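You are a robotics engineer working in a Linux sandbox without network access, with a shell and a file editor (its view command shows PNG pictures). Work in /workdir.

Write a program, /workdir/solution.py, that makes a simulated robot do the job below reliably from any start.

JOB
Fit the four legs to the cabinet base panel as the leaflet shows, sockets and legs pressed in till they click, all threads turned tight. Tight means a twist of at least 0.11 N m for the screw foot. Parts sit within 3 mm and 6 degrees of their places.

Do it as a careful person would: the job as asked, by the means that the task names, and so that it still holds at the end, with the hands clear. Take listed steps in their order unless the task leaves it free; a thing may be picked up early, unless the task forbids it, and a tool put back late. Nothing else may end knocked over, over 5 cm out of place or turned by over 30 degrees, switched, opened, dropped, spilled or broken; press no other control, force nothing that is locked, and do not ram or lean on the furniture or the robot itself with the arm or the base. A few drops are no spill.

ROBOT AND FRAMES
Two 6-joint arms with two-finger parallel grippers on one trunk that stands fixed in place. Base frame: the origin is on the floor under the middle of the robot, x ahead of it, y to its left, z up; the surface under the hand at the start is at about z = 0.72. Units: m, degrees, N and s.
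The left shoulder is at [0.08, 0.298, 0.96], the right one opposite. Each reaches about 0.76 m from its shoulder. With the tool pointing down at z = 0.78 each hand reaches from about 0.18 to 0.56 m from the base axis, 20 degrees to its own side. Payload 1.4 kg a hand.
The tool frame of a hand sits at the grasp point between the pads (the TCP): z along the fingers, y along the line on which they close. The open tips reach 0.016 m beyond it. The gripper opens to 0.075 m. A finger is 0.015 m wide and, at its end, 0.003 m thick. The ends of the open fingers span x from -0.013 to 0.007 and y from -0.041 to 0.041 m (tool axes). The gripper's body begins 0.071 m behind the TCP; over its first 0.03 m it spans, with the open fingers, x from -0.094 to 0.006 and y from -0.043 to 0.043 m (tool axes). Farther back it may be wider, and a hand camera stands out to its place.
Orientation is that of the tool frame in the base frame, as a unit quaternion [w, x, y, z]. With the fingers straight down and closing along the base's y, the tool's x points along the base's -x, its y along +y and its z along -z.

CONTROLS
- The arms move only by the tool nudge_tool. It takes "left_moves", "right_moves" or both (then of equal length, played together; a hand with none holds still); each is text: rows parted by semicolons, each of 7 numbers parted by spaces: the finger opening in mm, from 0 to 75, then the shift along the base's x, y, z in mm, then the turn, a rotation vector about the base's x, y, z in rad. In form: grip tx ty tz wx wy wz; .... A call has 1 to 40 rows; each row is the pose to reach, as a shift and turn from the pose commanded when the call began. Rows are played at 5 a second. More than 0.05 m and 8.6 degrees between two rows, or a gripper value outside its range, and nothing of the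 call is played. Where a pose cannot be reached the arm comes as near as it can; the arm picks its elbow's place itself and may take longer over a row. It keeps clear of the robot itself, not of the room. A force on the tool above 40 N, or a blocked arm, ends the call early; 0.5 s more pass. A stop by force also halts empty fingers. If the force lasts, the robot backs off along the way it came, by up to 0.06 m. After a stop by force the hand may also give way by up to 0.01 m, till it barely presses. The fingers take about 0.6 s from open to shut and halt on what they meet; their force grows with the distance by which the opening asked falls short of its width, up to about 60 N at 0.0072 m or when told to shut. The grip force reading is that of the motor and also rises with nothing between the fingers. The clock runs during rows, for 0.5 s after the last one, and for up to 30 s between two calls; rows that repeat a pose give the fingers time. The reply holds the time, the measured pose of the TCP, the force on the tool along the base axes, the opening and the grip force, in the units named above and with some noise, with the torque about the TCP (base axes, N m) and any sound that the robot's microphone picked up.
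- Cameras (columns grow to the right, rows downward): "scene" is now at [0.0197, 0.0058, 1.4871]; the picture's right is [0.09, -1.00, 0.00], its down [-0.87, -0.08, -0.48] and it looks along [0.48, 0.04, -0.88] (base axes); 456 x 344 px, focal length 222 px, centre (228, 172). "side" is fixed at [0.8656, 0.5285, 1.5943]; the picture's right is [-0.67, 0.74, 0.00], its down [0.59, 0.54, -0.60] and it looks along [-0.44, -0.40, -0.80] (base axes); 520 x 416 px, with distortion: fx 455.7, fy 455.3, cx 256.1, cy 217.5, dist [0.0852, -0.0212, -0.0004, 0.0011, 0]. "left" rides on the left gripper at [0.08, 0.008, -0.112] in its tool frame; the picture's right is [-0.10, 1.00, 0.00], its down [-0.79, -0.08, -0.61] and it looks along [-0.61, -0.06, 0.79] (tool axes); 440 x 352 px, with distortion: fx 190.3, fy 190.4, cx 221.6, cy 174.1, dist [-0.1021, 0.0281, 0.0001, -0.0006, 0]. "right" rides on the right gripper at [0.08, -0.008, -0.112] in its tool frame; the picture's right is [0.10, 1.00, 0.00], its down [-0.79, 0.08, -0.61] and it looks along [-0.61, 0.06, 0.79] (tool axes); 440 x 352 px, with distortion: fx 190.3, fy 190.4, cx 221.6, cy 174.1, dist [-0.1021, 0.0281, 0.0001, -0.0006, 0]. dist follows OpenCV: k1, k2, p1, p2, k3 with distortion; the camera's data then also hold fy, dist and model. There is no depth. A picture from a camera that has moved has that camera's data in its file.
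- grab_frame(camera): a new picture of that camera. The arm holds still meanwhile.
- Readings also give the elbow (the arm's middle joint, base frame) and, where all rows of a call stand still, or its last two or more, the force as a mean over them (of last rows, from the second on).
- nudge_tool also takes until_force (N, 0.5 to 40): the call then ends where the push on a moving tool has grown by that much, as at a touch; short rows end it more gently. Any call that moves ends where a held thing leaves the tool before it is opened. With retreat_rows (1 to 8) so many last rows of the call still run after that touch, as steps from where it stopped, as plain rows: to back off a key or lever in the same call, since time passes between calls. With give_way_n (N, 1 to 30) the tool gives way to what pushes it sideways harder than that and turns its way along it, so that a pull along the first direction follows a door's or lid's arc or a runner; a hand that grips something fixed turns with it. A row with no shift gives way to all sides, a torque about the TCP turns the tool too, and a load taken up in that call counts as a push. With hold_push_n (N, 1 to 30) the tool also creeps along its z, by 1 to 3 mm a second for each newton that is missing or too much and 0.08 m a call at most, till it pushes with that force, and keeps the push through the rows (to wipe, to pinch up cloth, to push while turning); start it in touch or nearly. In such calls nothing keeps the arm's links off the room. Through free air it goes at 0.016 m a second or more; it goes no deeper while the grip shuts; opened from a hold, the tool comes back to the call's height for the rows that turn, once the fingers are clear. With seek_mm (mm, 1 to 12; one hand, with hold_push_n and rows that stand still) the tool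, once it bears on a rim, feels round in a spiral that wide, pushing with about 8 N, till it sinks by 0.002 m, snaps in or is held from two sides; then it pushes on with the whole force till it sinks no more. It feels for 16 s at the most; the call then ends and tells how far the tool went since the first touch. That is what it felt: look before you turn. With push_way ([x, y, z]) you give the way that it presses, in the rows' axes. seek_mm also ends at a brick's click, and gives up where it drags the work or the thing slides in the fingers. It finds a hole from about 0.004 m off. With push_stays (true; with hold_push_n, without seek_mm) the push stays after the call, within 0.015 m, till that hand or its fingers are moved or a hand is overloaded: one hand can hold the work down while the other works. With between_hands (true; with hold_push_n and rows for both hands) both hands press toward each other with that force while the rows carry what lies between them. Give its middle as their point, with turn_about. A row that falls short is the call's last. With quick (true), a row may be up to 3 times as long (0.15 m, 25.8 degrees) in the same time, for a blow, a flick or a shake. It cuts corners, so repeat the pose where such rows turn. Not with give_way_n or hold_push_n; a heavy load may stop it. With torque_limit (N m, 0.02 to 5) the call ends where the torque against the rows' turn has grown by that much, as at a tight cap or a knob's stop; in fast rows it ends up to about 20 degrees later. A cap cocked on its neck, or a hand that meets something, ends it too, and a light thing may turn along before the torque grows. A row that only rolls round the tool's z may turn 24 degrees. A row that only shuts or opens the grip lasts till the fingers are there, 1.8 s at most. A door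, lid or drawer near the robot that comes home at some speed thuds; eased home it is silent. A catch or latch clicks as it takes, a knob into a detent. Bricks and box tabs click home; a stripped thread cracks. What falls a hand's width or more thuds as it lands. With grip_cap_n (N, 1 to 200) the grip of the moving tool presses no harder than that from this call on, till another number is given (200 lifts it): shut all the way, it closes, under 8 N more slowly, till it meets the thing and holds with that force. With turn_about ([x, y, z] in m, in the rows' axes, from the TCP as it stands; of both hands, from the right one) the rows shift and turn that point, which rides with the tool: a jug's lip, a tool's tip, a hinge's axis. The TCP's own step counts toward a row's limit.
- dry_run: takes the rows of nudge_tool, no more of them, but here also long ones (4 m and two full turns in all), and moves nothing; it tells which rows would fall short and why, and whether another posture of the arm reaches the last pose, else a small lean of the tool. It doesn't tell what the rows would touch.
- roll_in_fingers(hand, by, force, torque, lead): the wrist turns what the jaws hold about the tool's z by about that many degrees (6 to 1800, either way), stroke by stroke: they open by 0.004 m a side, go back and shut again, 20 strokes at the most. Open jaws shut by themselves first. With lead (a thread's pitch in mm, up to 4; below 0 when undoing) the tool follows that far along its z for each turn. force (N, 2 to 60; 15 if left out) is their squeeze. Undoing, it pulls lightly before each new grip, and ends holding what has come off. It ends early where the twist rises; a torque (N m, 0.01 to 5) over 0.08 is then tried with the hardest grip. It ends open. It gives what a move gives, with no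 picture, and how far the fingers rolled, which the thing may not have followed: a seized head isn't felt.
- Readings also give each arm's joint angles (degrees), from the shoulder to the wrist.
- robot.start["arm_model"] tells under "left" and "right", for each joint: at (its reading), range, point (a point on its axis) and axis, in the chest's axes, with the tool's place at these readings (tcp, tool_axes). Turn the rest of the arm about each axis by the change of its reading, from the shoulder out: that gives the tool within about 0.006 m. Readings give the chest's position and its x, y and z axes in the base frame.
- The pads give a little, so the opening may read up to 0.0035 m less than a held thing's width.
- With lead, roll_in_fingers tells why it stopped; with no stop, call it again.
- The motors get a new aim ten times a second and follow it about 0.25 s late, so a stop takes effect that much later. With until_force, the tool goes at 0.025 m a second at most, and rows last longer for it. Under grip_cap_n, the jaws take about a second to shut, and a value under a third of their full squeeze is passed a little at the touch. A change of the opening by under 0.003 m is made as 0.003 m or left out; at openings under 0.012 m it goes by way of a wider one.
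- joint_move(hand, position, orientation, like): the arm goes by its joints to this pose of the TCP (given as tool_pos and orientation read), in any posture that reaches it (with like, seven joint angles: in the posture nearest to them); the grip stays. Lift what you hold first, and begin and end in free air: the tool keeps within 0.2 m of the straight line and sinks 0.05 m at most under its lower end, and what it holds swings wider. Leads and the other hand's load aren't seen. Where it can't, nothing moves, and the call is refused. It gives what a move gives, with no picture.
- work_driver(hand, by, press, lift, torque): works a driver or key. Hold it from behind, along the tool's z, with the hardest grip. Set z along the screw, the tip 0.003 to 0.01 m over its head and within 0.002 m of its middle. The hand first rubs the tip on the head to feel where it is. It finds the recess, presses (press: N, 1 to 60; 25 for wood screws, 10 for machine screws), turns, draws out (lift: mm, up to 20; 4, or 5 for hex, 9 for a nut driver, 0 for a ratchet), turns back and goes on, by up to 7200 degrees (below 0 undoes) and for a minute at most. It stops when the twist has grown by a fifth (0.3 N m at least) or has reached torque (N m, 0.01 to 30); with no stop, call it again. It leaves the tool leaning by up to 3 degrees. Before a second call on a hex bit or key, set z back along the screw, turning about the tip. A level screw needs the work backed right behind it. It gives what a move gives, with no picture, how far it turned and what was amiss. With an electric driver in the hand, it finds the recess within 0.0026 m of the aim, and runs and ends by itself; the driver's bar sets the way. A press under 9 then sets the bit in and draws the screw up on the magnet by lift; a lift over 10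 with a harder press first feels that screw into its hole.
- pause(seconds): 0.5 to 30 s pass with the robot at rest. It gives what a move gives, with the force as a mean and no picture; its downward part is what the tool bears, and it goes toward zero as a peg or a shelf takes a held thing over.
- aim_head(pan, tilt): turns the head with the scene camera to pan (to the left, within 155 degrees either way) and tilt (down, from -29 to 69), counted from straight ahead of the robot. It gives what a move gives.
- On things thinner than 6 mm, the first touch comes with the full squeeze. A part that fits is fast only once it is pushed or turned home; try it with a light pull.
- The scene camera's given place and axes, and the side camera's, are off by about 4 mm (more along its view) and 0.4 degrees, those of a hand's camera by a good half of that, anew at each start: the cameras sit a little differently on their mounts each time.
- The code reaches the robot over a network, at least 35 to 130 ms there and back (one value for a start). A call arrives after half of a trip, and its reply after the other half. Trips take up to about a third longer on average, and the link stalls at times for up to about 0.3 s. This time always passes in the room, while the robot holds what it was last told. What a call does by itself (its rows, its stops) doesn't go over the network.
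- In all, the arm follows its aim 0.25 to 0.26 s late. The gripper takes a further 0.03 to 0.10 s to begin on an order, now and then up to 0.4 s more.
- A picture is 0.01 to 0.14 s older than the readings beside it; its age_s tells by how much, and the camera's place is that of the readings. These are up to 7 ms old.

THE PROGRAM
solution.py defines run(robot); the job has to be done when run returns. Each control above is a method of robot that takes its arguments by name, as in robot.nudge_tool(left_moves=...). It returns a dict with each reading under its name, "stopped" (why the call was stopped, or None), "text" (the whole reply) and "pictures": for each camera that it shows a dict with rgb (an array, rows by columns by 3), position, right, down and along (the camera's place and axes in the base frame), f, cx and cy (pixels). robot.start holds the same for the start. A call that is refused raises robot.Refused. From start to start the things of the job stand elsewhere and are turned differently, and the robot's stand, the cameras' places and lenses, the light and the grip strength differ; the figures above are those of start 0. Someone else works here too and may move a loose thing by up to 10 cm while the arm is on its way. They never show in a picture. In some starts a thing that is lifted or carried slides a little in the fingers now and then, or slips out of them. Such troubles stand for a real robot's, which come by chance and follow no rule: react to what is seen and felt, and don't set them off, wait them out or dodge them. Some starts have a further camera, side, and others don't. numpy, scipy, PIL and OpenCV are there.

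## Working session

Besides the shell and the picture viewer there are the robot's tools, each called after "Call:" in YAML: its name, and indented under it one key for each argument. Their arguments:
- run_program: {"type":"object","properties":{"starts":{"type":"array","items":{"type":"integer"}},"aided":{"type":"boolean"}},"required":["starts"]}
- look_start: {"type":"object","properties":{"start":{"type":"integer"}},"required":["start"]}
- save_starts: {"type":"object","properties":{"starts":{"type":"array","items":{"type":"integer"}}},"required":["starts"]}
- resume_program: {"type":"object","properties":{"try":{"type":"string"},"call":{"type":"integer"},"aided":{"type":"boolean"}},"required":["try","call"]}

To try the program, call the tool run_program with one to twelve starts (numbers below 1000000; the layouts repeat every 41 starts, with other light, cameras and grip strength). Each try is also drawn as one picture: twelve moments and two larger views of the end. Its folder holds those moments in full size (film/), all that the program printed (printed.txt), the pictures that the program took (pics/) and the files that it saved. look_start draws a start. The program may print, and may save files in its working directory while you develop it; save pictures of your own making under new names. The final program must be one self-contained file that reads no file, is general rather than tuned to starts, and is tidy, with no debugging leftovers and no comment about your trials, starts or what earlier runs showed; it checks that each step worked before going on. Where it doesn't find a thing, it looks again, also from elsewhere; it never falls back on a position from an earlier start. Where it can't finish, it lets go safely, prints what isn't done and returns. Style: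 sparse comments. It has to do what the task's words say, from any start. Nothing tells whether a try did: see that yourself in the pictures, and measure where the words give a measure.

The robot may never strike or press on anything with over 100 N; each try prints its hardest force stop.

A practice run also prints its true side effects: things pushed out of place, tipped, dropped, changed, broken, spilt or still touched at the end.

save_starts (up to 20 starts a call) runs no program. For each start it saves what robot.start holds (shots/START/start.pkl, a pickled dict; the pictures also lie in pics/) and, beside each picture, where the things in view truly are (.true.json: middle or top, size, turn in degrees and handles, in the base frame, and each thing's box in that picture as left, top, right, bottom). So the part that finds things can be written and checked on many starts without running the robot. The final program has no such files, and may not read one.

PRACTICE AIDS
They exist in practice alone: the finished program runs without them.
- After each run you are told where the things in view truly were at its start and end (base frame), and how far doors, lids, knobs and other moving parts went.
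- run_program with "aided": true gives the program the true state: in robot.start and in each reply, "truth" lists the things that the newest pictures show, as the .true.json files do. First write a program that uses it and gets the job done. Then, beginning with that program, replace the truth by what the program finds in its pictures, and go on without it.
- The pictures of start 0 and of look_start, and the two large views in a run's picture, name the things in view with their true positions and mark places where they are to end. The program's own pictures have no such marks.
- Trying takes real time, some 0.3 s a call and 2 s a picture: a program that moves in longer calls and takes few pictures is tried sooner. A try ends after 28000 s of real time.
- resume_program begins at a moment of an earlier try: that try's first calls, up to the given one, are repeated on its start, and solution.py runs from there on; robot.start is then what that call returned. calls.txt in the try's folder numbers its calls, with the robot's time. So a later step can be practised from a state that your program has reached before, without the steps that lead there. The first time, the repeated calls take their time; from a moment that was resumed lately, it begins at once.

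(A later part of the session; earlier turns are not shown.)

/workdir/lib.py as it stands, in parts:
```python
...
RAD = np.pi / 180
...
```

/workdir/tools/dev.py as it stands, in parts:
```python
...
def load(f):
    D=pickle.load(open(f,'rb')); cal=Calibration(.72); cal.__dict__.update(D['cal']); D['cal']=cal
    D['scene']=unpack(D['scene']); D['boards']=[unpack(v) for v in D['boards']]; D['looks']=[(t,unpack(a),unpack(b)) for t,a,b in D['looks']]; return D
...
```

```bash
cd /workdir; cat src/i_plan.py; cat tools/x_dev.py tools/x_log.py; cat tools/dev_build.sh tools/brief.sh
```

```text
# ---------------------------------------------------------------- planning grasps

PAD = np.array([-0.003, 0.0, 0.006])
AZIMUTHS, PITCHES = np.arange(0, 360, 10) * RAD, np.arange(-175, 181, 5) * RAD
GRIP_DEPTH = {SOCKET: (0.008, 0.012), LEG: (0.018, 0.067), FOOT: (0.0005, 0.0115)}
REST_TILTS = {SOCKET: (0, 88), LEG: (0, 90), FOOT: (0, 55, 90)}
SPARE, HOVER, DEAR = 0.013, 0.04, 7


def grasp(shape, azimuth, pitch):
    """The tool's pose in the part's frame; the fingers close across the part's axis."""
    depth = np.interp(np.abs(pitch), [60 * RAD, 120 * RAD], GRIP_DEPTH[shape])
    return shift(z=-depth) @ spin(azimuth) @ FLIPPED @ spin(-np.asarray(pitch), 1) @ shift(*-PAD)


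GRASPS = {shape: grasp(shape, AZIMUTHS[None], PITCHES[:, None]) for shape in SET_HEIGHT}


def backed(tool, distance):
    """The tool drawn back as nearly upward as the open fingers allow."""
    closing = tool[..., :3, 1]
    return frame(p=distance * unit(UP - closing * closing[..., 2:])) @ tool


def hand_cost(rig, arm, body, tools, mover, heights=(0, 0.015, 0.045)):
    """Cost of these tool poses at a body, with the way to them; the mover is the part that the body stands for."""
    tilt = angle_between(tools[..., :3, 2], -UP)
    near = np.linalg.norm((body.middle - arm.chain.base)[:2]) < 0.8
    cost = np.where(near & (tilt < 62 * RAD), (tilt / (45 * RAD)) ** 2, np.inf)
    live = np.isfinite(cost)
    if live.any():
        cost[live] += np.maximum(*(arm.strain(backed(tools[live], h)) for h in (0, heights[-1])))
    spare = np.full(cost.shape, np.inf)
    for h, wider in [(0, 0)] + [(h, SPARE) for h in heights]:
        live = np.isfinite(cost) & (spare > -0.004)
        if live.any():
            points = hand_points(WIDTH[body.shape] + wider)
            P = carry(backed(tools[live], h), points)
            room = rig.clearance(P, mover)
            if wider:
                room = np.minimum(room, body.distance(P))
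            spare[live] = np.minimum(spare[live], (room - 0.001 - 0.08 * np.clip(0.004 - points[:, 2], 0, 0.1)).min(-1))
    return cost + np.where(spare > -0.004, np.interp(spare, [-0.004, -0.0001, 0, 0.004], [2 * DEAR, DEAR, 0.6, 0]), np.inf)


def grasp_costs(rig, body, mover):
    """For each arm, the cost of every grasp (pitch by azimuth) of the body."""
    way = np.vstack([body.surface, body.surface + 0.02 * UP])
    blocked = body is not mover and any(p.distance(way).min() < 0.004 for p in rig.parts if p is not mover and p.seat is None)
    return np.array([hand_cost(rig, arm, body, body.pose @ GRASPS[body.shape], mover) for arm in rig.arms]) + (np.inf if blocked else 0)


def paired(pick, put):
    """Cost of taking and setting down with one grasp, by spin of the goal, arm, pitch and azimuth."""
    return np.array([pick + np.roll(put, -k, -1) for k in range(len(AZIMUTHS))])


def seat_spins(shape):
    """Cost of each spin of a part in its seat: a socket's dowels allow two."""
    return np.where((shape is not SOCKET) | (np.abs(np.sin(AZIMUTHS)) < 1e-6), 0, np.inf)


class Move:
    """The cheapest way to bring a part to a goal with one grasp."""

    def __init__(self, rig, part, goal, pick, put, spins):
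        cost = paired(pick, put) + spins[:, None, None, None]
        k, a, i, j = np.unravel_index(cost.argmin(), cost.shape)
        self.cost, self.arm, self.part, self.hold = cost.min(), rig.arms[a], part, GRASPS[part.shape][i, j]
        self.goal = Part(part.shape, goal.pose @ spin(AZIMUTHS[k]), rig.calibration, goal.slab, goal.seat)


def cheapest(moves):
    return min(moves, key=lambda move: move.cost + (2 if move.goal.seat is None else 0))


def free_spots(rig, mover):
    """Roomy places on the table in easy reach: of each arm, and of both."""
    grid = np.stack(np.meshgrid(np.arange(0.26, 0.62, 0.015), np.arange(-0.65, 0.65, 0.015), rig.calibration.table), -1).reshape(-1, 3)
    room = np.min([body.distance(grid + 0.01 * UP) for body in rig.bodies(mover)] + [inside(rig.area, grid) - 0.03], 0)
    cramp = np.where(room > 0.045, 3 * np.maximum(0.1 - room, 0), np.inf)
    reach = [np.abs(np.linalg.norm((grid - arm.chain.base)[:, :2], axis=1) - 0.33) + 0.1 * np.abs(grid[:, 1] - arm.chain.base[1])
             for arm in rig.arms]
    return [grid[(cramp + r).argmin()] for r in reach + [np.maximum(*reach)]]


def resting(rig, shape, spot, tilt=0.0, heading=0.0):
    pose = spin(heading) @ spin(tilt, 1)
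    lowest = rotate(pose @ spin(AZIMUTHS), shape.corners)[..., 2].min()
    return Part(shape, shift(*spot - rotate(pose, shape.middle) * [1, 1, 0] - lowest * UP) @ pose, rig.calibration)


def detour(rig, part, pick, put=None):
    """A move that sets the part down where it can be taken for the goal with these grasp costs."""
    shape, spots, n = part.shape, free_spots(rig, part), len(AZIMUTHS)
    upright = [grasp_costs(rig, resting(rig, shape, spot), part) for spot in spots]
    moves = []
    for tilt in REST_TILTS[shape]:
        for spot, standing in zip(spots, upright):
            for heading in AZIMUTHS[::4] if tilt else [0]:
                rest = resting(rig, shape, spot, tilt * RAD, heading)
                costs = grasp_costs(rig, rest, part) if tilt else standing
                onward = np.zeros(n)
                if put is not None:
                    direct = paired(costs, put).min((1, 2, 3))
                    onward = np.array([(np.roll(direct, k) + seat_spins(shape)).min() for k in range(n)])
                if tilt:
                    onward = np.minimum(onward, 4 + min(paired(costs, other).min() for other in upright))
                moves.append(Move(rig, part, rest, pick, costs, onward))
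        if cheapest(moves).cost < DEAR:
            break
    return cheapest(moves)


def in_the_way(rig, part, body):
    """Whether the hand could get at the body were it not for this part."""
    if np.linalg.norm(part.middle - body.middle) > 0.13:
        return False
    rest = copy(rig)
    rest.parts = [other for other in rig.parts if other is not part]
    return grasp_costs(rest, body, body).min() < DEAR


def plan(rig, shape):
    """The next move for this shape: far seats first, each with the part that suits the whole best."""
    parts = [part for part in rig.parts if part.shape is shape and part.seat is None]
    seats = sorted(rig.open_seats(shape), key=lambda s: -np.linalg.norm((s.middle - rig.nearest_arm(s.middle).chain.base)[:2]))
    seats = seats[:len(parts)]
    picks = [grasp_costs(rig, part, part) for part in parts]
    puts = [[grasp_costs(rig, seat, part) for part in parts] for seat in seats]
    moves = [[Move(rig, part, seat, pick, put, seat_spins(shape)) for part, pick, put in zip(parts, picks, row)]
             for seat, row in zip(seats, puts)]

    def price(move):
        return min(move.cost, DEAR) + 2 * np.linalg.norm(move.part.middle - move.goal.middle)

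    order = min(permutations(range(len(parts)), len(seats)), key=lambda o: sum(price(row[k]) for row, k in zip(moves, o)))
    options = [move for row in moves for move in row]
    for row, costs, k in zip(moves, puts, order):
        if row[k].cost < DEAR:
            return row[k]
        if costs[k].min() < DEAR and np.isfinite(picks[k]).any():
            options.append(detour(rig, parts[k], picks[k], costs[k]))
            if options[-1].cost < DEAR:
                return options[-1]
    if cheapest(options).cost > DEAR:
        cramped = [seat for seat, row in zip(seats, puts) if np.min(row) > DEAR]
        cramped += [part for part, pick in zip(parts, picks) if pick.min() > DEAR]
        for part in rig.parts:
            if part.seat is None and any(in_the_way(rig, part, body) for body in cramped if body is not part):
                options.append(detour(rig, part, grasp_costs(rig, part, part)))
    if np.isfinite(cheapest(options).cost):
        return cheapest(options)
    rig.parts = [part for part in rig.parts if part not in parts]
    raise Setback(f'no {shape.name} can be brought to its place')


import functools, os, time
_log, _rig, _last_view = None, None, [None]


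def note(*a):
    global _log
    _log = _log or open('dev.txt', 'w')
    print(f'{_rig.robot.count} {_rig.last["time_s"]:.0f}s' if _rig else '', *a, file=_log, flush=True)


def mg(A, B):
    return (gap(A, B) * np.repeat([1000, 1 / RAD], 3)).round(1)


def desc(b):
    return f'{b.shape.name}{b.middle.round(3).tolist()}/{angle_between(b.axis, UP) / RAD:.0f}' if b else None


def keep(label, view, bodies):
    _dump((label, view, [Body(b.shape, b.pose) for b in bodies]), f'view_{view.call:03d}.pkl')


def things():
    for n, k, o in _rig.robot.log[::-1]:
        if isinstance(o, dict) and 'truth' in o:
            return o['truth']
    return []


def true_rel(body):
    """truth minus estimate of the middle, both relative to the panel"""
    T = things()
    p = [t for t in T if 'panel' in t['name']]
    c = [t for t in T if body.shape.name in t['name'].split()[-1]]
    if not p or not c:
        return ''
    P = shift(*p[0]['centre']) @ shift(z=0.009) @ spin(p[0]['yaw'] * RAD)
    E = _rig.calibration.slab(0).pose
    if dot(P[:3, 0], E[:3, 0]) < 0:
        P = P @ spin(np.pi)
    d = [(carry(E @ inv(P), t['centre']) - body.middle, t) for t in c]
    d, t = min(d, key=lambda x: np.linalg.norm(x[0]))
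    return f"TRUE{(d * 1000).round(1)} tilt {t['tilt']} est {angle_between(body.axis, UP) / RAD:.1f}"


def wrap(owner, name):
    def deco(f):
        old = getattr(owner, name) if owner else globals()[name]
        new = functools.wraps(old)(lambda *a, **k: f(old, *a, **k))
        setattr(owner, name, new) if owner else globals().__setitem__(name, new)
    return deco


def shares(view):
    return ' '.join(f'{i}:{share(h):.2f}/{h[1]:.0f}' for i, h in view.support.items())


@wrap(Rig, 'call')
def _(old, rig, name, **k):
    global _rig
    _rig = rig
    r = old(rig, name, **k)
    if r.get('stopped') or r.get('heard'):
        side = 'left' if 'left_moves' in k else 'right'
        note('  !', {a: b for a, b in k.items() if 'moves' not in a}, str(r.get('stopped'))[:110], r.get('heard'), r.get(side + '_contact_force'))
    return r


@wrap(Arm, 'snap')
def _(old, arm, *a, **k):
    v = old(arm, *a, **k)
    v.call = arm.rig.robot.count
    _last_view[0] = v
    keep('look', v, arm.rig.bodies() + v.held)
    low = [i for i, h in v.support.items() if share(h) < 0.6]
    if low:
        note('  look', shares(v))
    return v


@wrap(Rig, 'overview')
def _(old, rig):
    s = old(rig)
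    s.view.call = rig.robot.count
    keep('overview', s.view, rig.bodies())
    note('overview', shares(s.view), 'missing', [x.name for x in rig.missing()])
    return s


@wrap(None, 'check_places')
def _(old, rig, slab, places):
    n = len(rig.parts)
    old(rig, slab, places)
    note('places', slab, ''.join(p.shape.name[0] for p in rig.parts[n:]), shares(_last_view[0]))


@wrap(None, 'inspect')
def _(old, rig, place):
    n, t0 = len(rig.parts), time.time()
    old(rig, place)
    b = rig.parts[-1] if len(rig.parts) > n else None
    note('inspect', place.round(3).tolist(), desc(b), b and f'{share(support(b, _last_view, rig.bodies(b))):.2f} {true_rel(b)}')
    keep('inspect', _last_view[0], [b] if b else [Body(FOOT, shift(*place))])


@wrap(None, 'plan')
def _(old, rig, shape):
    t0 = time.process_time()
    m = old(rig, shape)
    tilt = [round(angle_between((b.pose @ m.hold)[:3, 2], -UP) / RAD) for b in (m.part, m.goal)]
    pitch = np.arctan2(-m.hold[2, 0], -m.hold[2, 2]) / RAD
    note('PLAN', m.arm.side, desc(m.part), '->', m.goal.seat, desc(m.goal), f'cost {m.cost:.2f} pitch {pitch:.0f} tool tilts {tilt} cpu {time.process_time() - t0:.1f}')
    return m


@wrap(None, 'confirm')
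def _(old, arm, part):
    p0 = part.pose
    try:
        h = old(arm, part)
        note('  confirm', f'{share(h):.2f}/{h[1]:.0f}', mg(p0, part.pose), true_rel(part))
    finally:
        keep('confirm', _last_view[0], [part])


@wrap(None, 'look_in_hand')
def _(old, arm, *a):
    p0 = arm.held.pose
    try:
        h = old(arm, *a)
        note('  in hand', f'{share(h):.2f}/{h[1]:.0f}', mg(p0, arm.held.pose), f'w {arm.opening * 1000:.1f}', shares(_last_view[0]), true_rel(Body(arm.held.shape, arm.pose @ arm.held.pose)))
    finally:
        if arm.held:
            keep('in hand', _last_view[0], [Body(arm.held.shape, _last_view[0].tool @ arm.held.pose)])


_goal = [None]


@wrap(None, 'set_in')
def _(old, arm, goal):
    _goal[0] = goal
    old(arm, goal)


@wrap(None, 'set_down')
def _(old, arm, goal):
    _goal[0] = goal
    old(arm, goal)


@wrap(None, 'push_down')
def _(old, arm, force, rows, **k):
    before = mg(_goal[0].pose, arm.pose @ arm.held.pose)
    r = old(arm, force, rows, **k)
    note('  push', force, k or '', before[:3], '->', mg(_goal[0].pose, arm.pose @ arm.held.pose), 'F', arm.reading('contact_force'))
    return r


@wrap(None, 'lean')
def _(old, arm, posture, give, before, force):
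    r = old(arm, posture, give, before, force)
    note('  lean', force, mg(_goal[0].pose, arm.pose @ arm.held.pose), 'F', arm.reading('contact_force'), 'M', arm.reading('moment'))
    return r


@wrap(None, 'best_stroke')
def _(old, rig, foot):
    r = old(rig, foot)
    note('STROKE', r[0].side, np.round(np.array(r[1:]) / RAD))
    return r


@wrap(None, 'twist')
def _(old, arm, foot, angle, step, torque):
    r = old(arm, foot, angle, step, torque)
    T = things()
    t = [t for t in T if 'foot' in t['name'] and np.linalg.norm(np.array(t['centre']) - foot.middle) < 0.03]
    note('  twist', round(foot.turned / RAD), 'by', round(r[0] / RAD, 1), r[1], 'M', arm.reading('moment'), 'F', arm.reading('contact_force'), f'w {arm.opening * 1000:.1f}',
         'panel', (arm.rig.calibration.x[1:4] * [1000, 1000, 1 / RAD]).round(1), [(x['centre'][2], x['yaw'], x['tilt']) for x in t])
    return r


@wrap(None, 'thread_left')
def _(old, arm, foot):
    r = old(arm, foot)
    note('  thread left', round(r / RAD))
    return r


@wrap(None, 'advance')
def _(old, rig):
    _dump((rig, {}), f'state_{rig.robot.count}.pkl')
    note('-- state', rig.robot.count, f'real {time.time() - _t0:.0f}')
    try:
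        return old(rig)
    except Exception as e:
        note('SETBACK', repr(e))
        raise


_t0 = time.time()
PATIENCE = 6


def run(robot):
    global _rig
    import pickle
    np.set_printoptions(suppress=True, precision=2, linewidth=200)
    r = Logged(robot)
    try:
        if RESUME:
            _rig = restore(r, *RESUME)[0]
            _rig.last = robot.start
        else:
            _rig = Rig(r)
        work(_rig)
    finally:
        note('END', f'real {time.time() - _t0:.0f}')
        pickle.dump([(n, k, {a: b for a, b in o.items() if a != 'pictures'} if isinstance(o, dict) else o) for n, k, o in r.log], open('log.pkl', 'wb'))


class Logged:
    def __init__(self, robot):
        self.robot, self.start, self.Refused, self.log, self.offset = robot, robot.start, robot.Refused, [('start', {}, robot.start)], 0

    @property
    def count(self):
        return self.offset + len(self.log) - 1

    def __getattr__(self, name):
        def call(**k):
            try:
                o = getattr(self.robot, name)(**k)
            except self.Refused as e:
                self.log.append((name, k, str(e)))
                raise
            self.log.append((name, k, o))
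            return o
        return call


def _named():
    return {k: v for k, v in globals().items() if isinstance(v, (Shape, type)) and getattr(v, '__module__', None) == __name__}


def _dump(thing, path):
    import pickle
    names = {id(v): k for k, v in _named().items()}

    class P(pickle.Pickler):
        def persistent_id(self, o):
            return 'robot' if isinstance(o, Logged) else names.get(id(o))

        def reducer_override(self, o):
            if isinstance(o, View):
                d = {k: v for k, v in vars(o).items() if k not in ('grey', 'tones', 'maps', 'rgb', 'grain')}
                return (View, (dict(rgb=o.rgb.astype(np.uint8), f=1, cx=0, cy=0, right=[1, 0, 0], down=[0, 1, 0], along=[0, 0, 1], position=[0, 0, 0]),), d)
            if id(type(o)) in names:
                return (object.__new__, (type(o),), vars(o)) if not isinstance(o, Exception) else NotImplemented
            return NotImplemented
    with open(path, 'wb') as f:
        P(f).dump(thing)


def _load(path, robot=None):
    import pickle

    class U(pickle.Unpickler):
        def persistent_load(self, k):
            return robot if k == 'robot' else globals()[k]
    return U(open(path, 'rb')).load()


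def checkpoint(rig, name='', **more):
    _dump((rig, more), f'state_{rig.robot.count}.pkl')
    print(f'[checkpoint {name}: call {rig.robot.count}, t={rig.last["time_s"]:.0f}]')


def restore(robot, folder, call):
    robot.offset = call
    return _load(f'/workdir/runs/{folder}/state_{call}.pkl', robot)


def logged(job):
    def run(robot):
        import pickle
        np.set_printoptions(suppress=True, precision=2, linewidth=200)
        r = Logged(robot)
        try:
            job(r)
        finally:
            pickle.dump(r.log, open('log.pkl', 'wb'))
    return run
#!/bin/bash
# usage: dev_build.sh [folder call]
cd /workdir
if [ -n "$1" ]; then echo "RESUME = ('$1', $2)" > /tmp/resume.py; else echo "RESUME = None" > /tmp/resume.py; fi
python3 tools/build.py tools/x_log.py /tmp/resume.py tools/x_dev.py $EXTRA
#!/bin/bash
# brief.sh run [max lines]
grep -E "inspect|PLAN|SETBACK|places|END|passed its limit|thud" /workdir/runs/$1/dev.txt | sed -E 's/ cpu [0-9.]+//; s/None None/-/; s/Setback//' | cut -c1-150 | head -${2:-70}
```

```bash
cd /workdir; grep -n "" runs/020_start125/dev.txt | sed -n '/state 435/,$p' | cut -c1-220 | head -70; echo; grep -n "" runs/020_start152/dev.txt | awk -F'[: ]' '$2>=285' | cut -c1-220 | head -60
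```

```text
166:435 796s -- state 435 real 1391
167:435 796s STROKE right [ 35. 445. 135.]
168:438 802s   ! {'until_force': 12} stopped in row 8 (right hand): the force on the tool changed by as much as was asked; the commanded pose now l None [1.4, -0.5, 0.0]
169:442 805s   look 0:0.33/307 1:0.61/27
170:448 815s   twist 135 by 134.8 False M [0.12 0.1  0.03] F [9.9 5.5 3.1] w 46.4 panel [425.9 -78.6   0.2] [(0.833, 137.0, 0)]
171:451 821s   look 0:0.25/264 1:0.41/42
172:456 832s SETBACK Setback('the foot does not get tight')
173:458 835s -- state 458 real 1450
174:459 840s SETBACK Setback('the right hand stopped on its way (None)')
175:459 840s -- state 459 real 1454
176:460 840s overview 0:0.82/489 1:0.98/166 2:0.93/166 missing ['foot']
177:464 852s inspect [0.244, -0.019, 0.743] None None
178:470 871s inspect [0.609, 0.11, 0.743] None None
179:472 877s overview 0:0.82/489 1:0.98/166 2:0.93/166 missing ['foot']
180:476 887s inspect [0.234, -0.01, 0.743] None None
181:482 902s inspect [0.359, 0.222, 0.743] None None
182:486 912s inspect [0.609, 0.106, 0.743] None None
183:492 927s places 0  0:0.79/341 1:0.94/166
184:496 932s places 0  0:0.84/277 1:0.98/65 2:0.98/123
185:500 938s places 0 f 0:0.78/384 1:0.95/114 2:0.85/64
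186:500 938s -- state 500 real 1564
187:500 938s PLAN right foot[0.553, -0.14, 0.834]/0 -> 2 foot[0.553, -0.14, 0.835]/0 cost 0.89 pitch 30 tool tilts [30, 30] cpu 3.9
188:502 946s   confirm 0.61/66 [-0.1 -0.   0.2 -0.   0.  -0.4] TRUE[ 0.6  0.1 -0.2] tilt 0 est 0.0
189:508 952s   confirm 0.58/61 [-0.4 -0.1 -0.4 -0.   0.  -0.5] TRUE[1.  0.3 0.2] tilt 0 est 0.0
190:511 955s   look 0:0.20/213 2:0.92/31
191:511 955s   in hand 0.48/58 [ 0.6 -0.1  0.9  0.3 -6.4  0.1] w 45.5 0:0.20/213 2:0.92/31 TRUE[  5.7  11.1 -18.9] tilt 5 est 3.2
192:513 959s   look 0:0.18/215
193:514 959s   look 0:0.20/214
194:515 959s   look 0:0.20/214
195:515 959s SETBACK Setback('the panel is not where it was')
196:515 959s -- state 515 real 1609
197:516 966s SETBACK Setback('the right hand stopped on its way (None)')
198:516 966s -- state 516 real 1624
199:517 967s   ! {} stopped in row 2 (right hand): the force on the tool passed its limit at 48 N (the readings are from after the None [-2.9, 2.3, 8.5]
200:517 967s SETBACK Setback('the right hand stopped on its way (stopped in row 2 (right hand): the force on the tool passed its limit at 48 N (the readings are from after the stop); the commanded pose is now the measure
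201:517 967s -- state 517 real 1627
202:518 969s   ! {} stopped in row 5 (right hand): the force on the tool passed its limit at 50 N (the readings are from after the None [-1.3, 1.8, 9.0]
203:518 969s SETBACK Setback('the right hand stopped on its way (stopped in row 5 (right hand): the force on the tool passed its limit at 50 N (the readings are from after the stop); the commanded pose is now the measure
204:518 969s -- state 518 real 1632
205:519 971s   ! {} stopped in row 6 (right hand): the force on the tool passed its limit at 46 N (the readings are from after the None [-0.8, 2.8, 5.4]
206:519 971s SETBACK Setback('the right hand stopped on its way (stopped in row 6 (right hand): the force on the tool passed its limit at 46 N (the readings are from after the stop); the commanded pose is now the measure
207:520 974s   ! {} None thud, thud, thud [2.0, -0.8, -10.1]
208:520 974s END real 1646

130:286 560s   in hand 0.58/61 [-0.2 -0.1 -0.1  0.  -0.   0. ] w 46.6 0:0.85/208 2:0.90/84 TRUE[ 0.1 -1.6  1.1] tilt 1 est 0.3
131:288 562s   in hand 0.59/60 [-0.   0.1 -0.   0.  -0.   0. ] w 46.6 0:0.86/207 2:0.89/80 TRUE[-0.  -0.4  1.6] tilt 1 est 0.2
132:291 568s   push 4  [ 0.2  0.1 14.1] -> [-0.3  0.6 -2.2 -0.1  0.1  0.2] F [ 0.5 -0.1  7.2]
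133:293 571s -- state 293 real 1087
134:293 571s STROKE right [ 45. 405.  85.]
135:297 584s   ! {'until_force': 12} stopped in row 8 (right hand): the force on the tool changed by as much as was asked; the commanded pose now l None [5.9, 2.3, -0.5]
136:302 594s   twist 84 by 83.9 False M [-0.12 -0.08  0.03] F [-9.5 -7.4 -2.7] w 45.6 panel [540.3 -93.7  89.8] [(0.834, -54.0, 0)]
137:305 599s   look 0:0.18/192 1:0.24/153
138:310 609s   twist 167 by 83.2 False M [-0.25  0.04  0.06] F [-5.7 -2.7 -1.8] w 46.0 panel [539.9 -91.7  90.2] [(0.833, -139.0, 0)]
139:313 613s   look 0:0.15/195 1:0.21/153
140:319 626s   twist 250 by 83.0 False M [-0.26 -0.01  0.  ] F [-7.8 -5.  -2.7] w 46.1 panel [542.2 -85.9  89.9] [(0.832, 131.0, 0)]
141:322 631s   look 0:0.16/191 1:0.15/142
142:324 635s   ! {} stopped in row 4 (right hand): the force on the tool passed its limit at 40 N (the readings are from after the None [-5.6, -3.3, 1.2]
143:325 636s   ! {} stopped in row 1 (right hand): the force on the tool passed its limit at 40 N (the readings are from after the None [-4.2, -1.5, -4.3]
144:326 637s   ! {} stopped in row 4 (right hand): the force on the tool passed its limit at 40 N (the readings are from after the None [11.0, 5.5, -0.4]
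145:327 639s SETBACK Setback('the foot does not get tight')
146:329 642s   ! {'until_force': 20} stopped in row 2 (right hand): the force on the tool passed its limit at 40 N (the readings are from after the None [10.5, 5.6, 0.1]
147:329 642s -- state 329 real 1186
148:331 648s overview 0:0.82/500 1:0.99/166 2:0.92/166 missing ['foot']
149:332 648s overview 0:0.82/500 1:0.99/166 2:0.92/166 missing ['foot']
150:336 656s inspect [0.266, 0.537, 0.743] None None
151:340 665s inspect [0.345, 0.538, 0.743] None None
152:347 681s inspect [0.336, -0.548, 0.743] None None
153:351 688s places 0  0:0.82/358 2:0.98/31
154:355 693s places 0  0:0.83/356 1:0.97/30 2:0.97/67
155:361 708s places 0 f 0:0.80/311 1:0.94/89
156:368 731s places 0  0:0.84/406 1:0.97/35 2:0.95/65
157:368 731s -- state 368 real 1285
158:368 731s PLAN left foot[0.6, 0.051, 0.833]/0 -> 2 foot[0.6, 0.052, 0.834]/0 cost 1.89 pitch 40 tool tilts [40, 40] cpu 4.8
159:370 739s   confirm 0.81/63 [ 0.2  1.  -1.   0.   0.   0.5] TRUE[-0.3  0.3  0.2] tilt 0 est 0.0
160:374 743s   confirm 0.65/58 [-0.2  0.  -0.1 -0.  -0.   0.5] TRUE[-0.1  0.3  0.3] tilt 0 est 0.0
161:377 747s   look 0:0.40/243 2:0.90/82
162:377 747s   in hand 0.54/59 [-0.2  0.1 -0.5  0.1 -2.6 -0. ] w 46.6 0:0.40/243 2:0.90/82 TRUE[ 12.3 -21.7 -13.9] tilt 4 est 3.8
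163:379 750s   look 0:0.26/235 2:0.55/80
164:380 750s   look 0:0.28/238 2:0.76/78
165:381 750s   look 0:0.45/239 2:0.79/78
166:381 750s SETBACK Setback('the panel is not where it was')
167:382 756s   ! {'until_force': 20} stopped in row 3 (left hand): the force on the tool changed by as much as was asked; the commanded pose now li None [1.9, -0.6, -5.7]
168:382 756s -- state 382 real 1335
169:383 761s   ! {} stopped in row 16 (left hand): the force on the tool passed its limit at 49 N (the readings are from after the None [1.1, 3.5, 8.2]
170:383 761s SETBACK Setback('the left hand stopped on its way (stopped in row 16 (left hand): the force on the tool passed its limit at 49 N (the readings are from after the stop); the commanded pose is now the measured
171:383 761s -- state 383 real 1345
172:384 762s   ! {} stopped in row 3 (left hand): the force on the tool passed its limit at 53 N (the readings are from after the  None [-3.9, 3.9, 9.4]
173:384 762s SETBACK Setback('the left hand stopped on its way (stopped in row 3 (left hand): the force on the tool passed its limit at 53 N (the readings are from after the stop); the commanded pose is now the measured 
174:384 762s -- state 384 real 1348
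175:385 764s   ! {} stopped in row 3 (left hand): the force on the tool passed its limit at 49 N (the readings are from after the  None [-2.2, 3.0, 6.1]
176:385 764s SETBACK Setback('the left hand stopped on its way (stopped in row 3 (left hand): the force on the tool passed its limit at 49 N (the readings are from after the stop); the commanded pose is now the measured 
177:385 764s -- state 385 real 1352
178:386 766s   ! {} stopped in row 3 (left hand): the force on the tool passed its limit at 49 N (the readings are from after the  None [-1.7, 4.5, 7.2]
179:386 766s SETBACK Setback('the left hand stopped on its way (stopped in row 3 (left hand): the force on the tool passed its limit at 49 N (the readings are from after the stop); the commanded pose is now the measured 
180:386 766s -- state 386 real 1356
181:387 768s   ! {} stopped in row 3 (left hand): the force on the tool passed its limit at 55 N (the readings are from after the  None [-0.5, 3.9, 10.5]
182:387 768s SETBACK Setback('the left hand stopped on its way (stopped in row 3 (left hand): the force on the tool passed its limit at 55 N (the readings are from after the stop); the commanded pose is now the measured 
183:388 773s   ! {} None pop, pop [2.8, -1.3, 2.6]
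184:389 774s END real 1381
```

```bash
cd /workdir; ls runs/020_start125 | grep -E "view_4[345]"; ls runs/020_start152 | grep -E "view_(29|30|31|32)"; cat tools/show.py; cat tools/cases.py | head -60; sed -n '436,460p' runs/020_start125/calls.txt | cut -c1-200
```

```text
view_431.pkl
view_437.pkl
view_442.pkl
view_443.pkl
view_451.pkl
view_452.pkl
view_296.pkl
view_298.pkl
view_305.pkl
view_306.pkl
view_313.pkl
view_314.pkl
view_322.pkl
view_323.pkl
import sys
sys.path.insert(0,'/workdir/tools')
import dev, lib
from dev import *
exec(open('/workdir/tools/x_log.py').read(), vars(lib))
def view(run,n): return lib._load(glob.glob(f'/workdir/runs/{run}*/view_{int(n):03d}.pkl')[0])
def state(run,n): return lib._load(glob.glob(f'/workdir/runs/{run}*/state_{n}.pkl')[0])[0]
if __name__=='__main__':
    half=float(sys.argv[3]) if len(sys.argv)>3 else .06
    size=int(sys.argv[4]) if len(sys.argv)>4 else 300
    ims=[]
    for n in sys.argv[2].split(','):
        label,v,bodies=view(sys.argv[1],n)
        if half==0 or label in('look','overview'):
            c=carry(v.pose,[0,0,1]); ims.append(crop(v,bodies,c,220/v.focal[0],size,label=f'{n} {label}'))
        else: ims.append(crop(v,bodies,bodies[0].middle,half,size,label=f'{n} {label}'))
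    sheet(ims,min(len(ims),1560//size))
from replay import *
import re,copy
def cases(run):
    log=Fake(run).log; rig0=state(run,0); out=[]
    lines=open(f'/workdir/runs/{run}/dev.txt').read().split('\n'); prev=0; area=None
    states=sorted(int(re.findall(r'state_(\d+)',f)[0]) for f in glob.glob(f'/workdir/runs/{run}/state_*.pkl'))
    area=state(run,states[1]).area if len(states)>1 else None
    for l in lines:
        w=l.split()
        if len(w)<3 or w[2] in('look','!'): continue
        n=int(w[0])
        if w[2]=='inspect':
            calls=[i for i in range(prev+1,n+1) if log[i][0]=='grab_frame' and log[i][1]['camera']!='scene'][-3:]
            place=np.array(eval(re.findall(r'\[.*?\]',l)[0]))
            out.append((run,calls,place,area))
        prev=n
    return out
_r={}
def setup(case):
    run,calls,place,area=case
    if run not in _r: _r[run]=(state(run,0),Fake(run).log)
    rig,log=_r[run]; V=[view(run,n) for n in calls]; bodies=V[0][2]; cal=rig.calibration=Calibration(.72); rig.area=area
    cal.x[0]=bodies[0].pose[2,3]-PANEL.length
    for i in range(3): T=bodies[i].pose; cal.x[1+3*i:4+3*i]=[T[0,3],T[1,3],np.arctan2(T[1,0],T[0,0])]; cal.known[i]=True
    rig.leaflet=cal.slab(0).surface[:,0].max()+.015,cal.slab(0).middle[1]
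    rig.parts=[Part(b.shape,b.pose,cal) for b in bodies[3:]]
    for p in rig.parts:
        L=carry(inv(cal.slab(0).pose),p.pose[:3,3]); d=np.linalg.norm((PANEL.seats-L)[:,:2],axis=1)
        if d.min()<.003 and abs(L[2]-SET_HEIGHT[p.shape])<.012: p.seat=int(d.argmin())
    T={}
    for i in calls:
        for t in log[i][2].get('truth',[]): T[t['name'],tuple(t['centre'])]=t
    panel=[t for o in log[calls[-1]::-1] if isinstance(o[2],dict) for t in o[2].get('truth',[]) if 'panel' in t['name']][0]
    off=cal.slab(0).middle-panel['centre']
    true=[(KIND[t['name']],np.array(t['centre'])+off,t) for t in T.values() if t['name'] in KIND]
    true=[x for x in true if np.linalg.norm(x[1]-place)<.075 and all(np.linalg.norm(p.middle-x[1])>.012 for p in rig.parts)]
    return rig,[v[1] for v in V],place,true
def evaluate(case):
    rig,views,place,true=setup(case); others=rig.bodies()
    dark,odd=Scan(views[0],rig).spots()
    place=next((spot for _,spot in dark+odd if np.linalg.norm(spot-place)<0.04),place)
    t0=time.process_time(); body=recognise(rig,views[:2],place); first=body
    if body and len(views)>2: body=likeliest(rig,tell_ends(body,views,others) if body.shape is LEG else [body],views)
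    txt=f"{case[0][-7:]} {case[1]} true {[x[0].name for x in true]} "
    if body:
        d=[(body.middle-x[1])*1000 for x in true if x[0] is body.shape]; d=min(d,key=np.linalg.norm) if d else None
        ok=d is not None and np.linalg.norm(d)<8
        txt+=f"{'ok' if ok else 'WRONG'} {body.shape.name} {d.round(1) if d is not None else body.middle} ax {body.axis} sh {[round(share(support(body,[v],others)),2) .item() for v in views]}"+(f" bead {bead_marks(body,views):.2f}" if body.shape is LEG else '')
    else: txt+=('MISSED' if true else 'none')+(' (first only)' if first else '')
    return txt+f' {time.process_time()-t0:.0f}s'
if __name__=='__main__':
    from multiprocessing import Pool
    C=[c for pat in sys.argv[1].split(',') for run in sorted(glob.glob('/workdir/runs/'+pat)) for c in cases(os.path.basename(run))]
    keep=[]; seen={}
    for c in C:
        k=(c[0],*np.round(c[2][:2]/.03)); seen[k]=seen.get(k,0)+1
        if seen[k]<=int(sys.argv[2]) and len(c[1])>1: keep.append(c)
    R=Pool(2).map(evaluate,keep)
    print(len(R),'cases;',sum(' none' in r for r in R),'none;',sum(' ok ' in r for r in R),'ok')
    for r in R:
436 800.0 s nudge_tool
437 800.1 s grab_frame
438 802.4 s nudge_tool
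439 803.2 s nudge_tool
440 804.0 s nudge_tool
441 805.1 s nudge_tool
442 805.2 s grab_frame
443 805.8 s grab_frame
444 807.0 s nudge_tool
445 807.8 s nudge_tool
446 808.6 s nudge_tool
447 810.6 s nudge_tool
448 815.2 s nudge_tool
449 816.3 s nudge_tool
450 820.9 s nudge_tool
451 821.0 s grab_frame
452 822.5 s grab_frame
453 823.7 s nudge_tool
454 824.9 s nudge_tool
455 826.1 s nudge_tool
456 831.7 s nudge_tool
457 832.7 s nudge_tool
458 835.4 s nudge_tool
459 840.4 s nudge_tool
460 840.5 s grab_frame
```

```bash
cd /workdir; python3 tools/show.py 020_start125 437,442,443,451,452 0 520; cp v/a.png v/b.png;  python3 tools/show.py 020_start152 296,298,305,306,313,314 0 520
```

```text
(no output)
```

View /workdir/v/b.png

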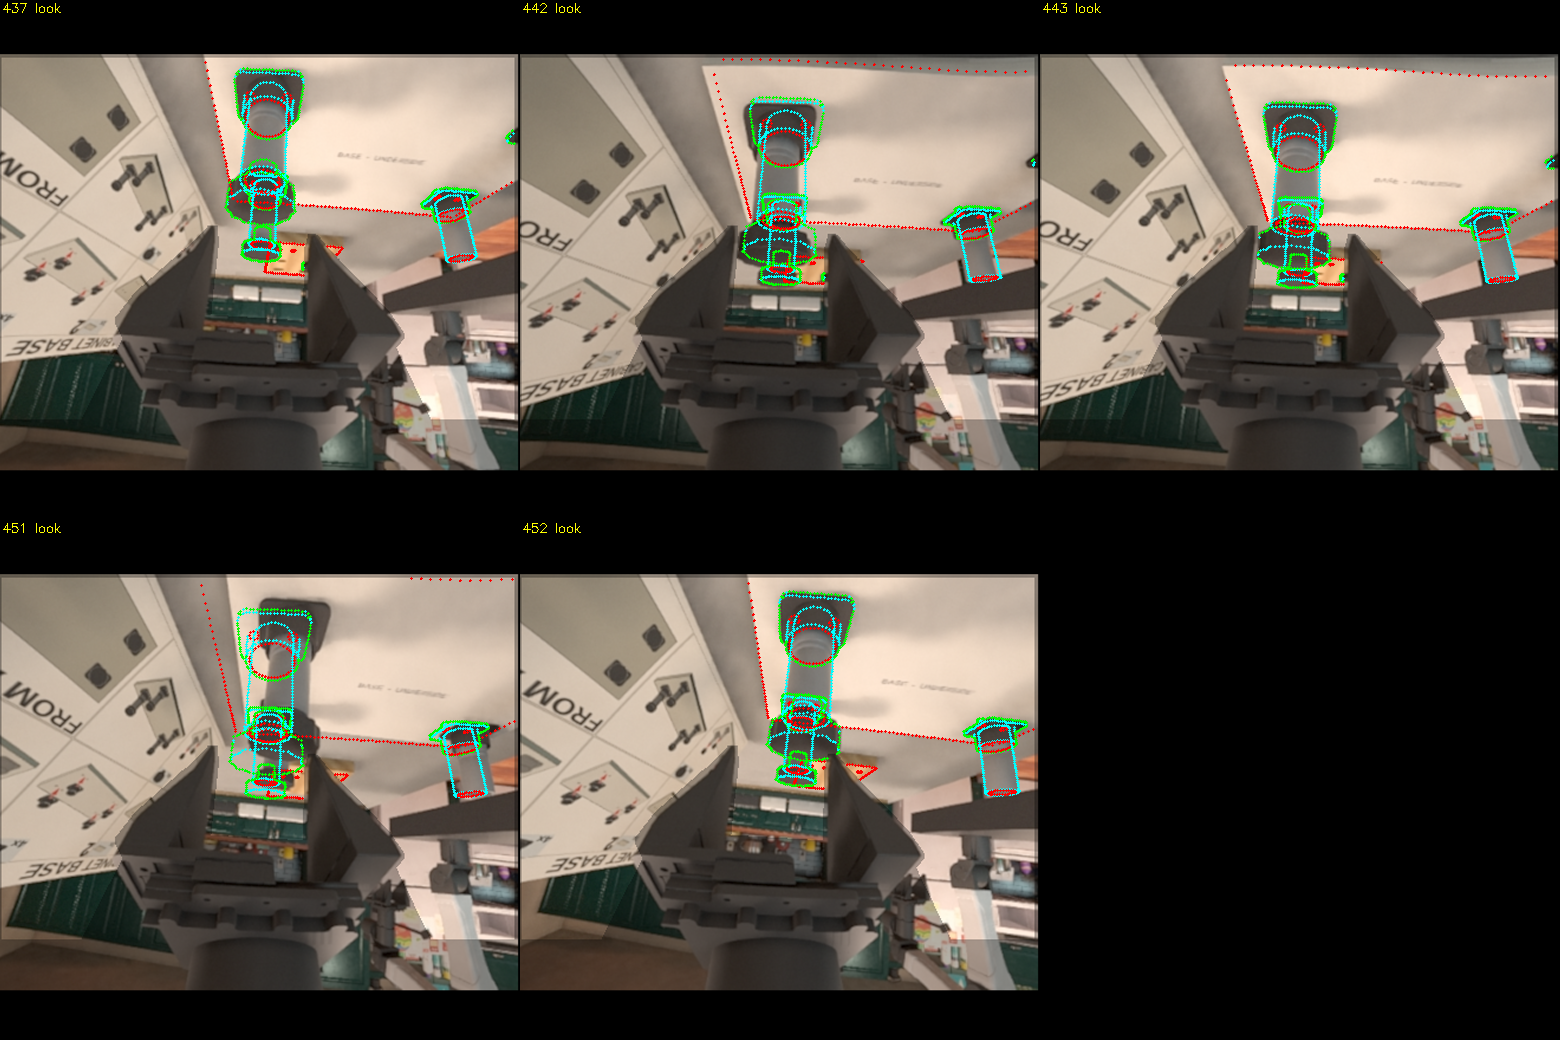

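View /workdir/v/a.png

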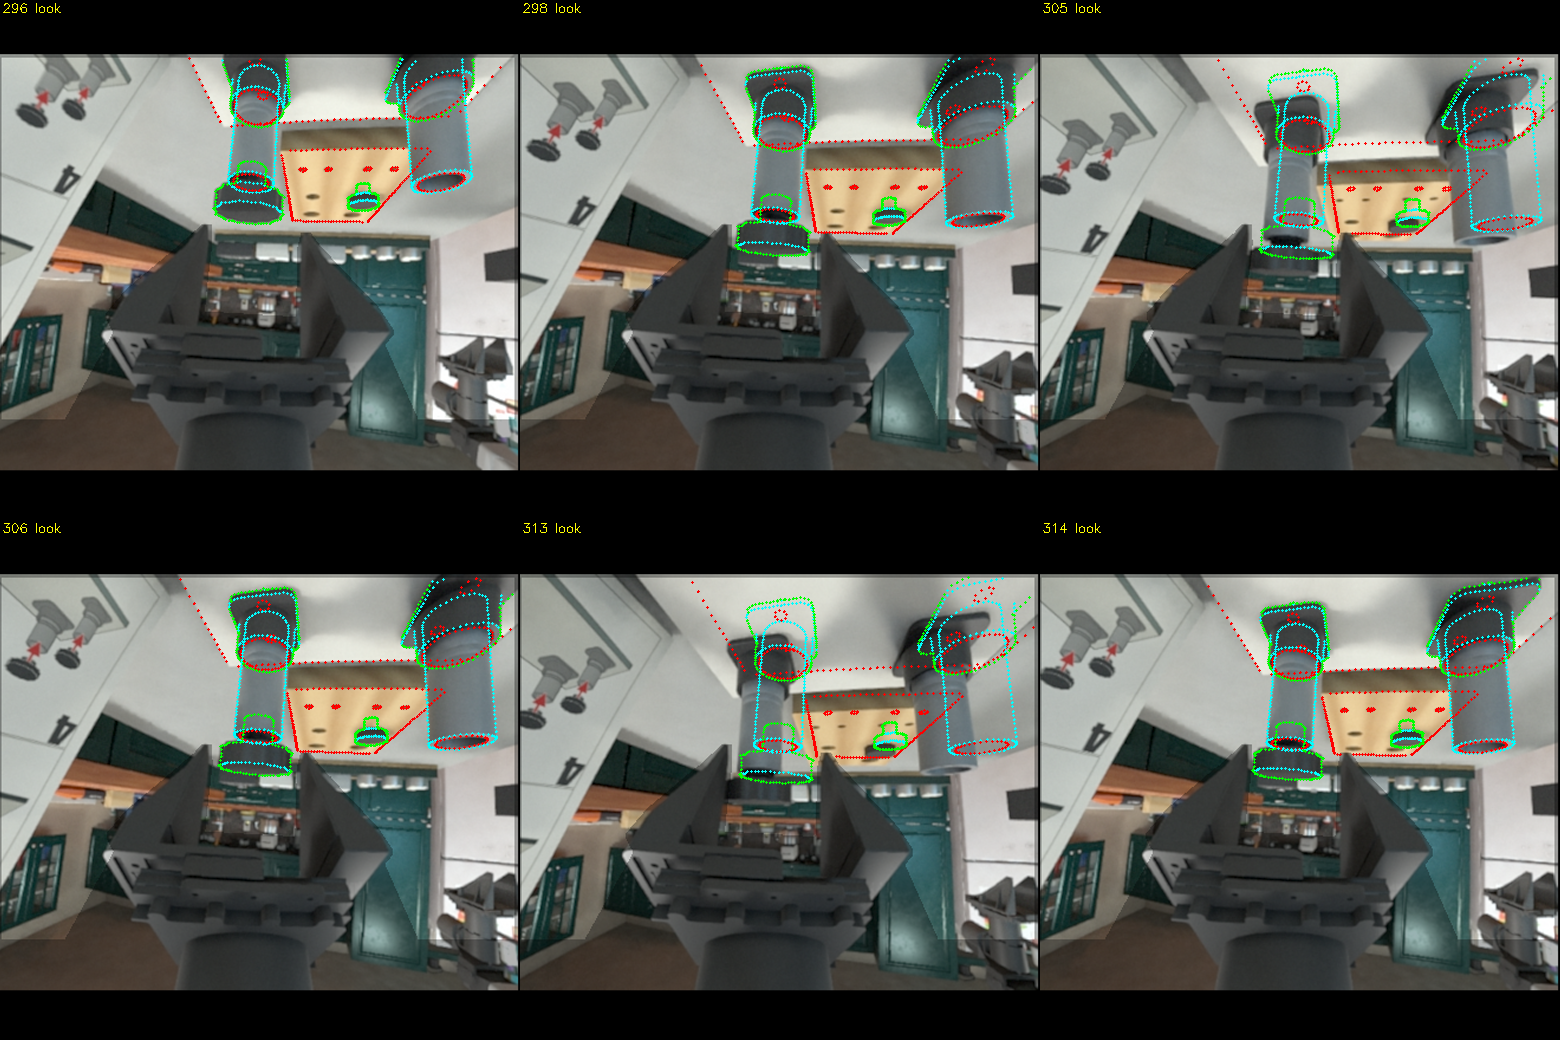

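```bash
cd /workdir; cat > tools/rd.py <<'E'
import sys,pickle,numpy as np
sys.path.insert(0,'/workdir')
from lib import *
np.set_printoptions(suppress=True,precision=1,linewidth=220)
run,a,b=sys.argv[1],int(sys.argv[2]),int(sys.argv[3]); side=sys.argv[4]; off=int(sys.argv[5]) if len(sys.argv)>5 else 0
log=pickle.load(open(f'/workdir/runs/{run}/log.pkl','rb'))
for i in range(a,b+1):
    n,k,o=log[i-off]
    if not isinstance(o,dict): print(i,n,o); continue
    rows=[np.array(r.split(),float) for r in k.get(side+'_moves','').split(';') if r.strip()]
    last=f"{len(rows)}r g{rows[-1][0]:.0f} {rows[-1][1:4]} {rows[-1][4:]/RAD}" if rows else ''
    print(i,f"{o['time_s']:.1f}",n[:5],last,{x:y for x,y in k.items() if 'moves' not in x and x!='camera'} or '','|',np.array(o[side+'_tool_pos'])*1000,np.array(o[side+'_joint angles']),'F',np.array(o[side+'_contact_force']),f"w{o[side+'_gripper_width']*1000:.1f}",str(o['stopped'] or '')[:40])
E
python3 tools/rd.py 020_start152 294 329 right; echo; python3 tools/rd.py 020_start125 436 457 right
```

```text
294 575.5 nudge   | [  81.3 -523.5 1007. ] [-81.3  -7.4   0.  104.7  75.6  90.9 -13.5] F [ 0.4 -0.7  0.9] w45.4 
295 581.2 nudge 25r g64 [ 518.3  560.2 -108.5] [ -3.4 -57.  139.2]  | [599.8  35.9 899.7] [ 26.2  61.4   0.   40.7  36.2  58.4 -41.1] F [-1.  -0.7  1.1] w64.3 

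436 800.0 nudge 14r g64 [  1.1  -2.4 -11.2] [11.3 -2.  74.5]  | [ 552.7 -152.1  875.1] [ 10.1  62.8   0.   34.1  78.2  55.9 -71.1] F [5.  1.  1.4] w64.2 Traceback (most recent call last):
  File "/workdir/tools/rd.py", line 12, in <module>
    print(i,f"{o['time_s']:.1f}",n[:5],last,{x:y for x,y in k.items() if 'moves' not in x and x!='camera'} or '','|',np.array(o[side+'_tool_pos'])*1000,np.array(o[side+'_joint angles']),'F',np.array(o[side+'_contact_force']),f"w{o[side+'_gripper_width']*1000:.1f}",str(o['stopped'] or '')[:40])
               ~^^^^^^^^^^
KeyError: 'time_s'
Traceback (most recent call last):
  File "/workdir/tools/rd.py", line 12, in <module>
    print(i,f"{o['time_s']:.1f}",n[:5],last,{x:y for x,y in k.items() if 'moves' not in x and x!='camera'} or '','|',np.array(o[side+'_tool_pos'])*1000,np.array(o[side+'_joint angles']),'F',np.array(o[side+'_contact_force']),f"w{o[side+'_gripper_width']*1000:.1f}",str(o['stopped'] or '')[:40])
               ~^^^^^^^^^^
KeyError: 'time_s'
```

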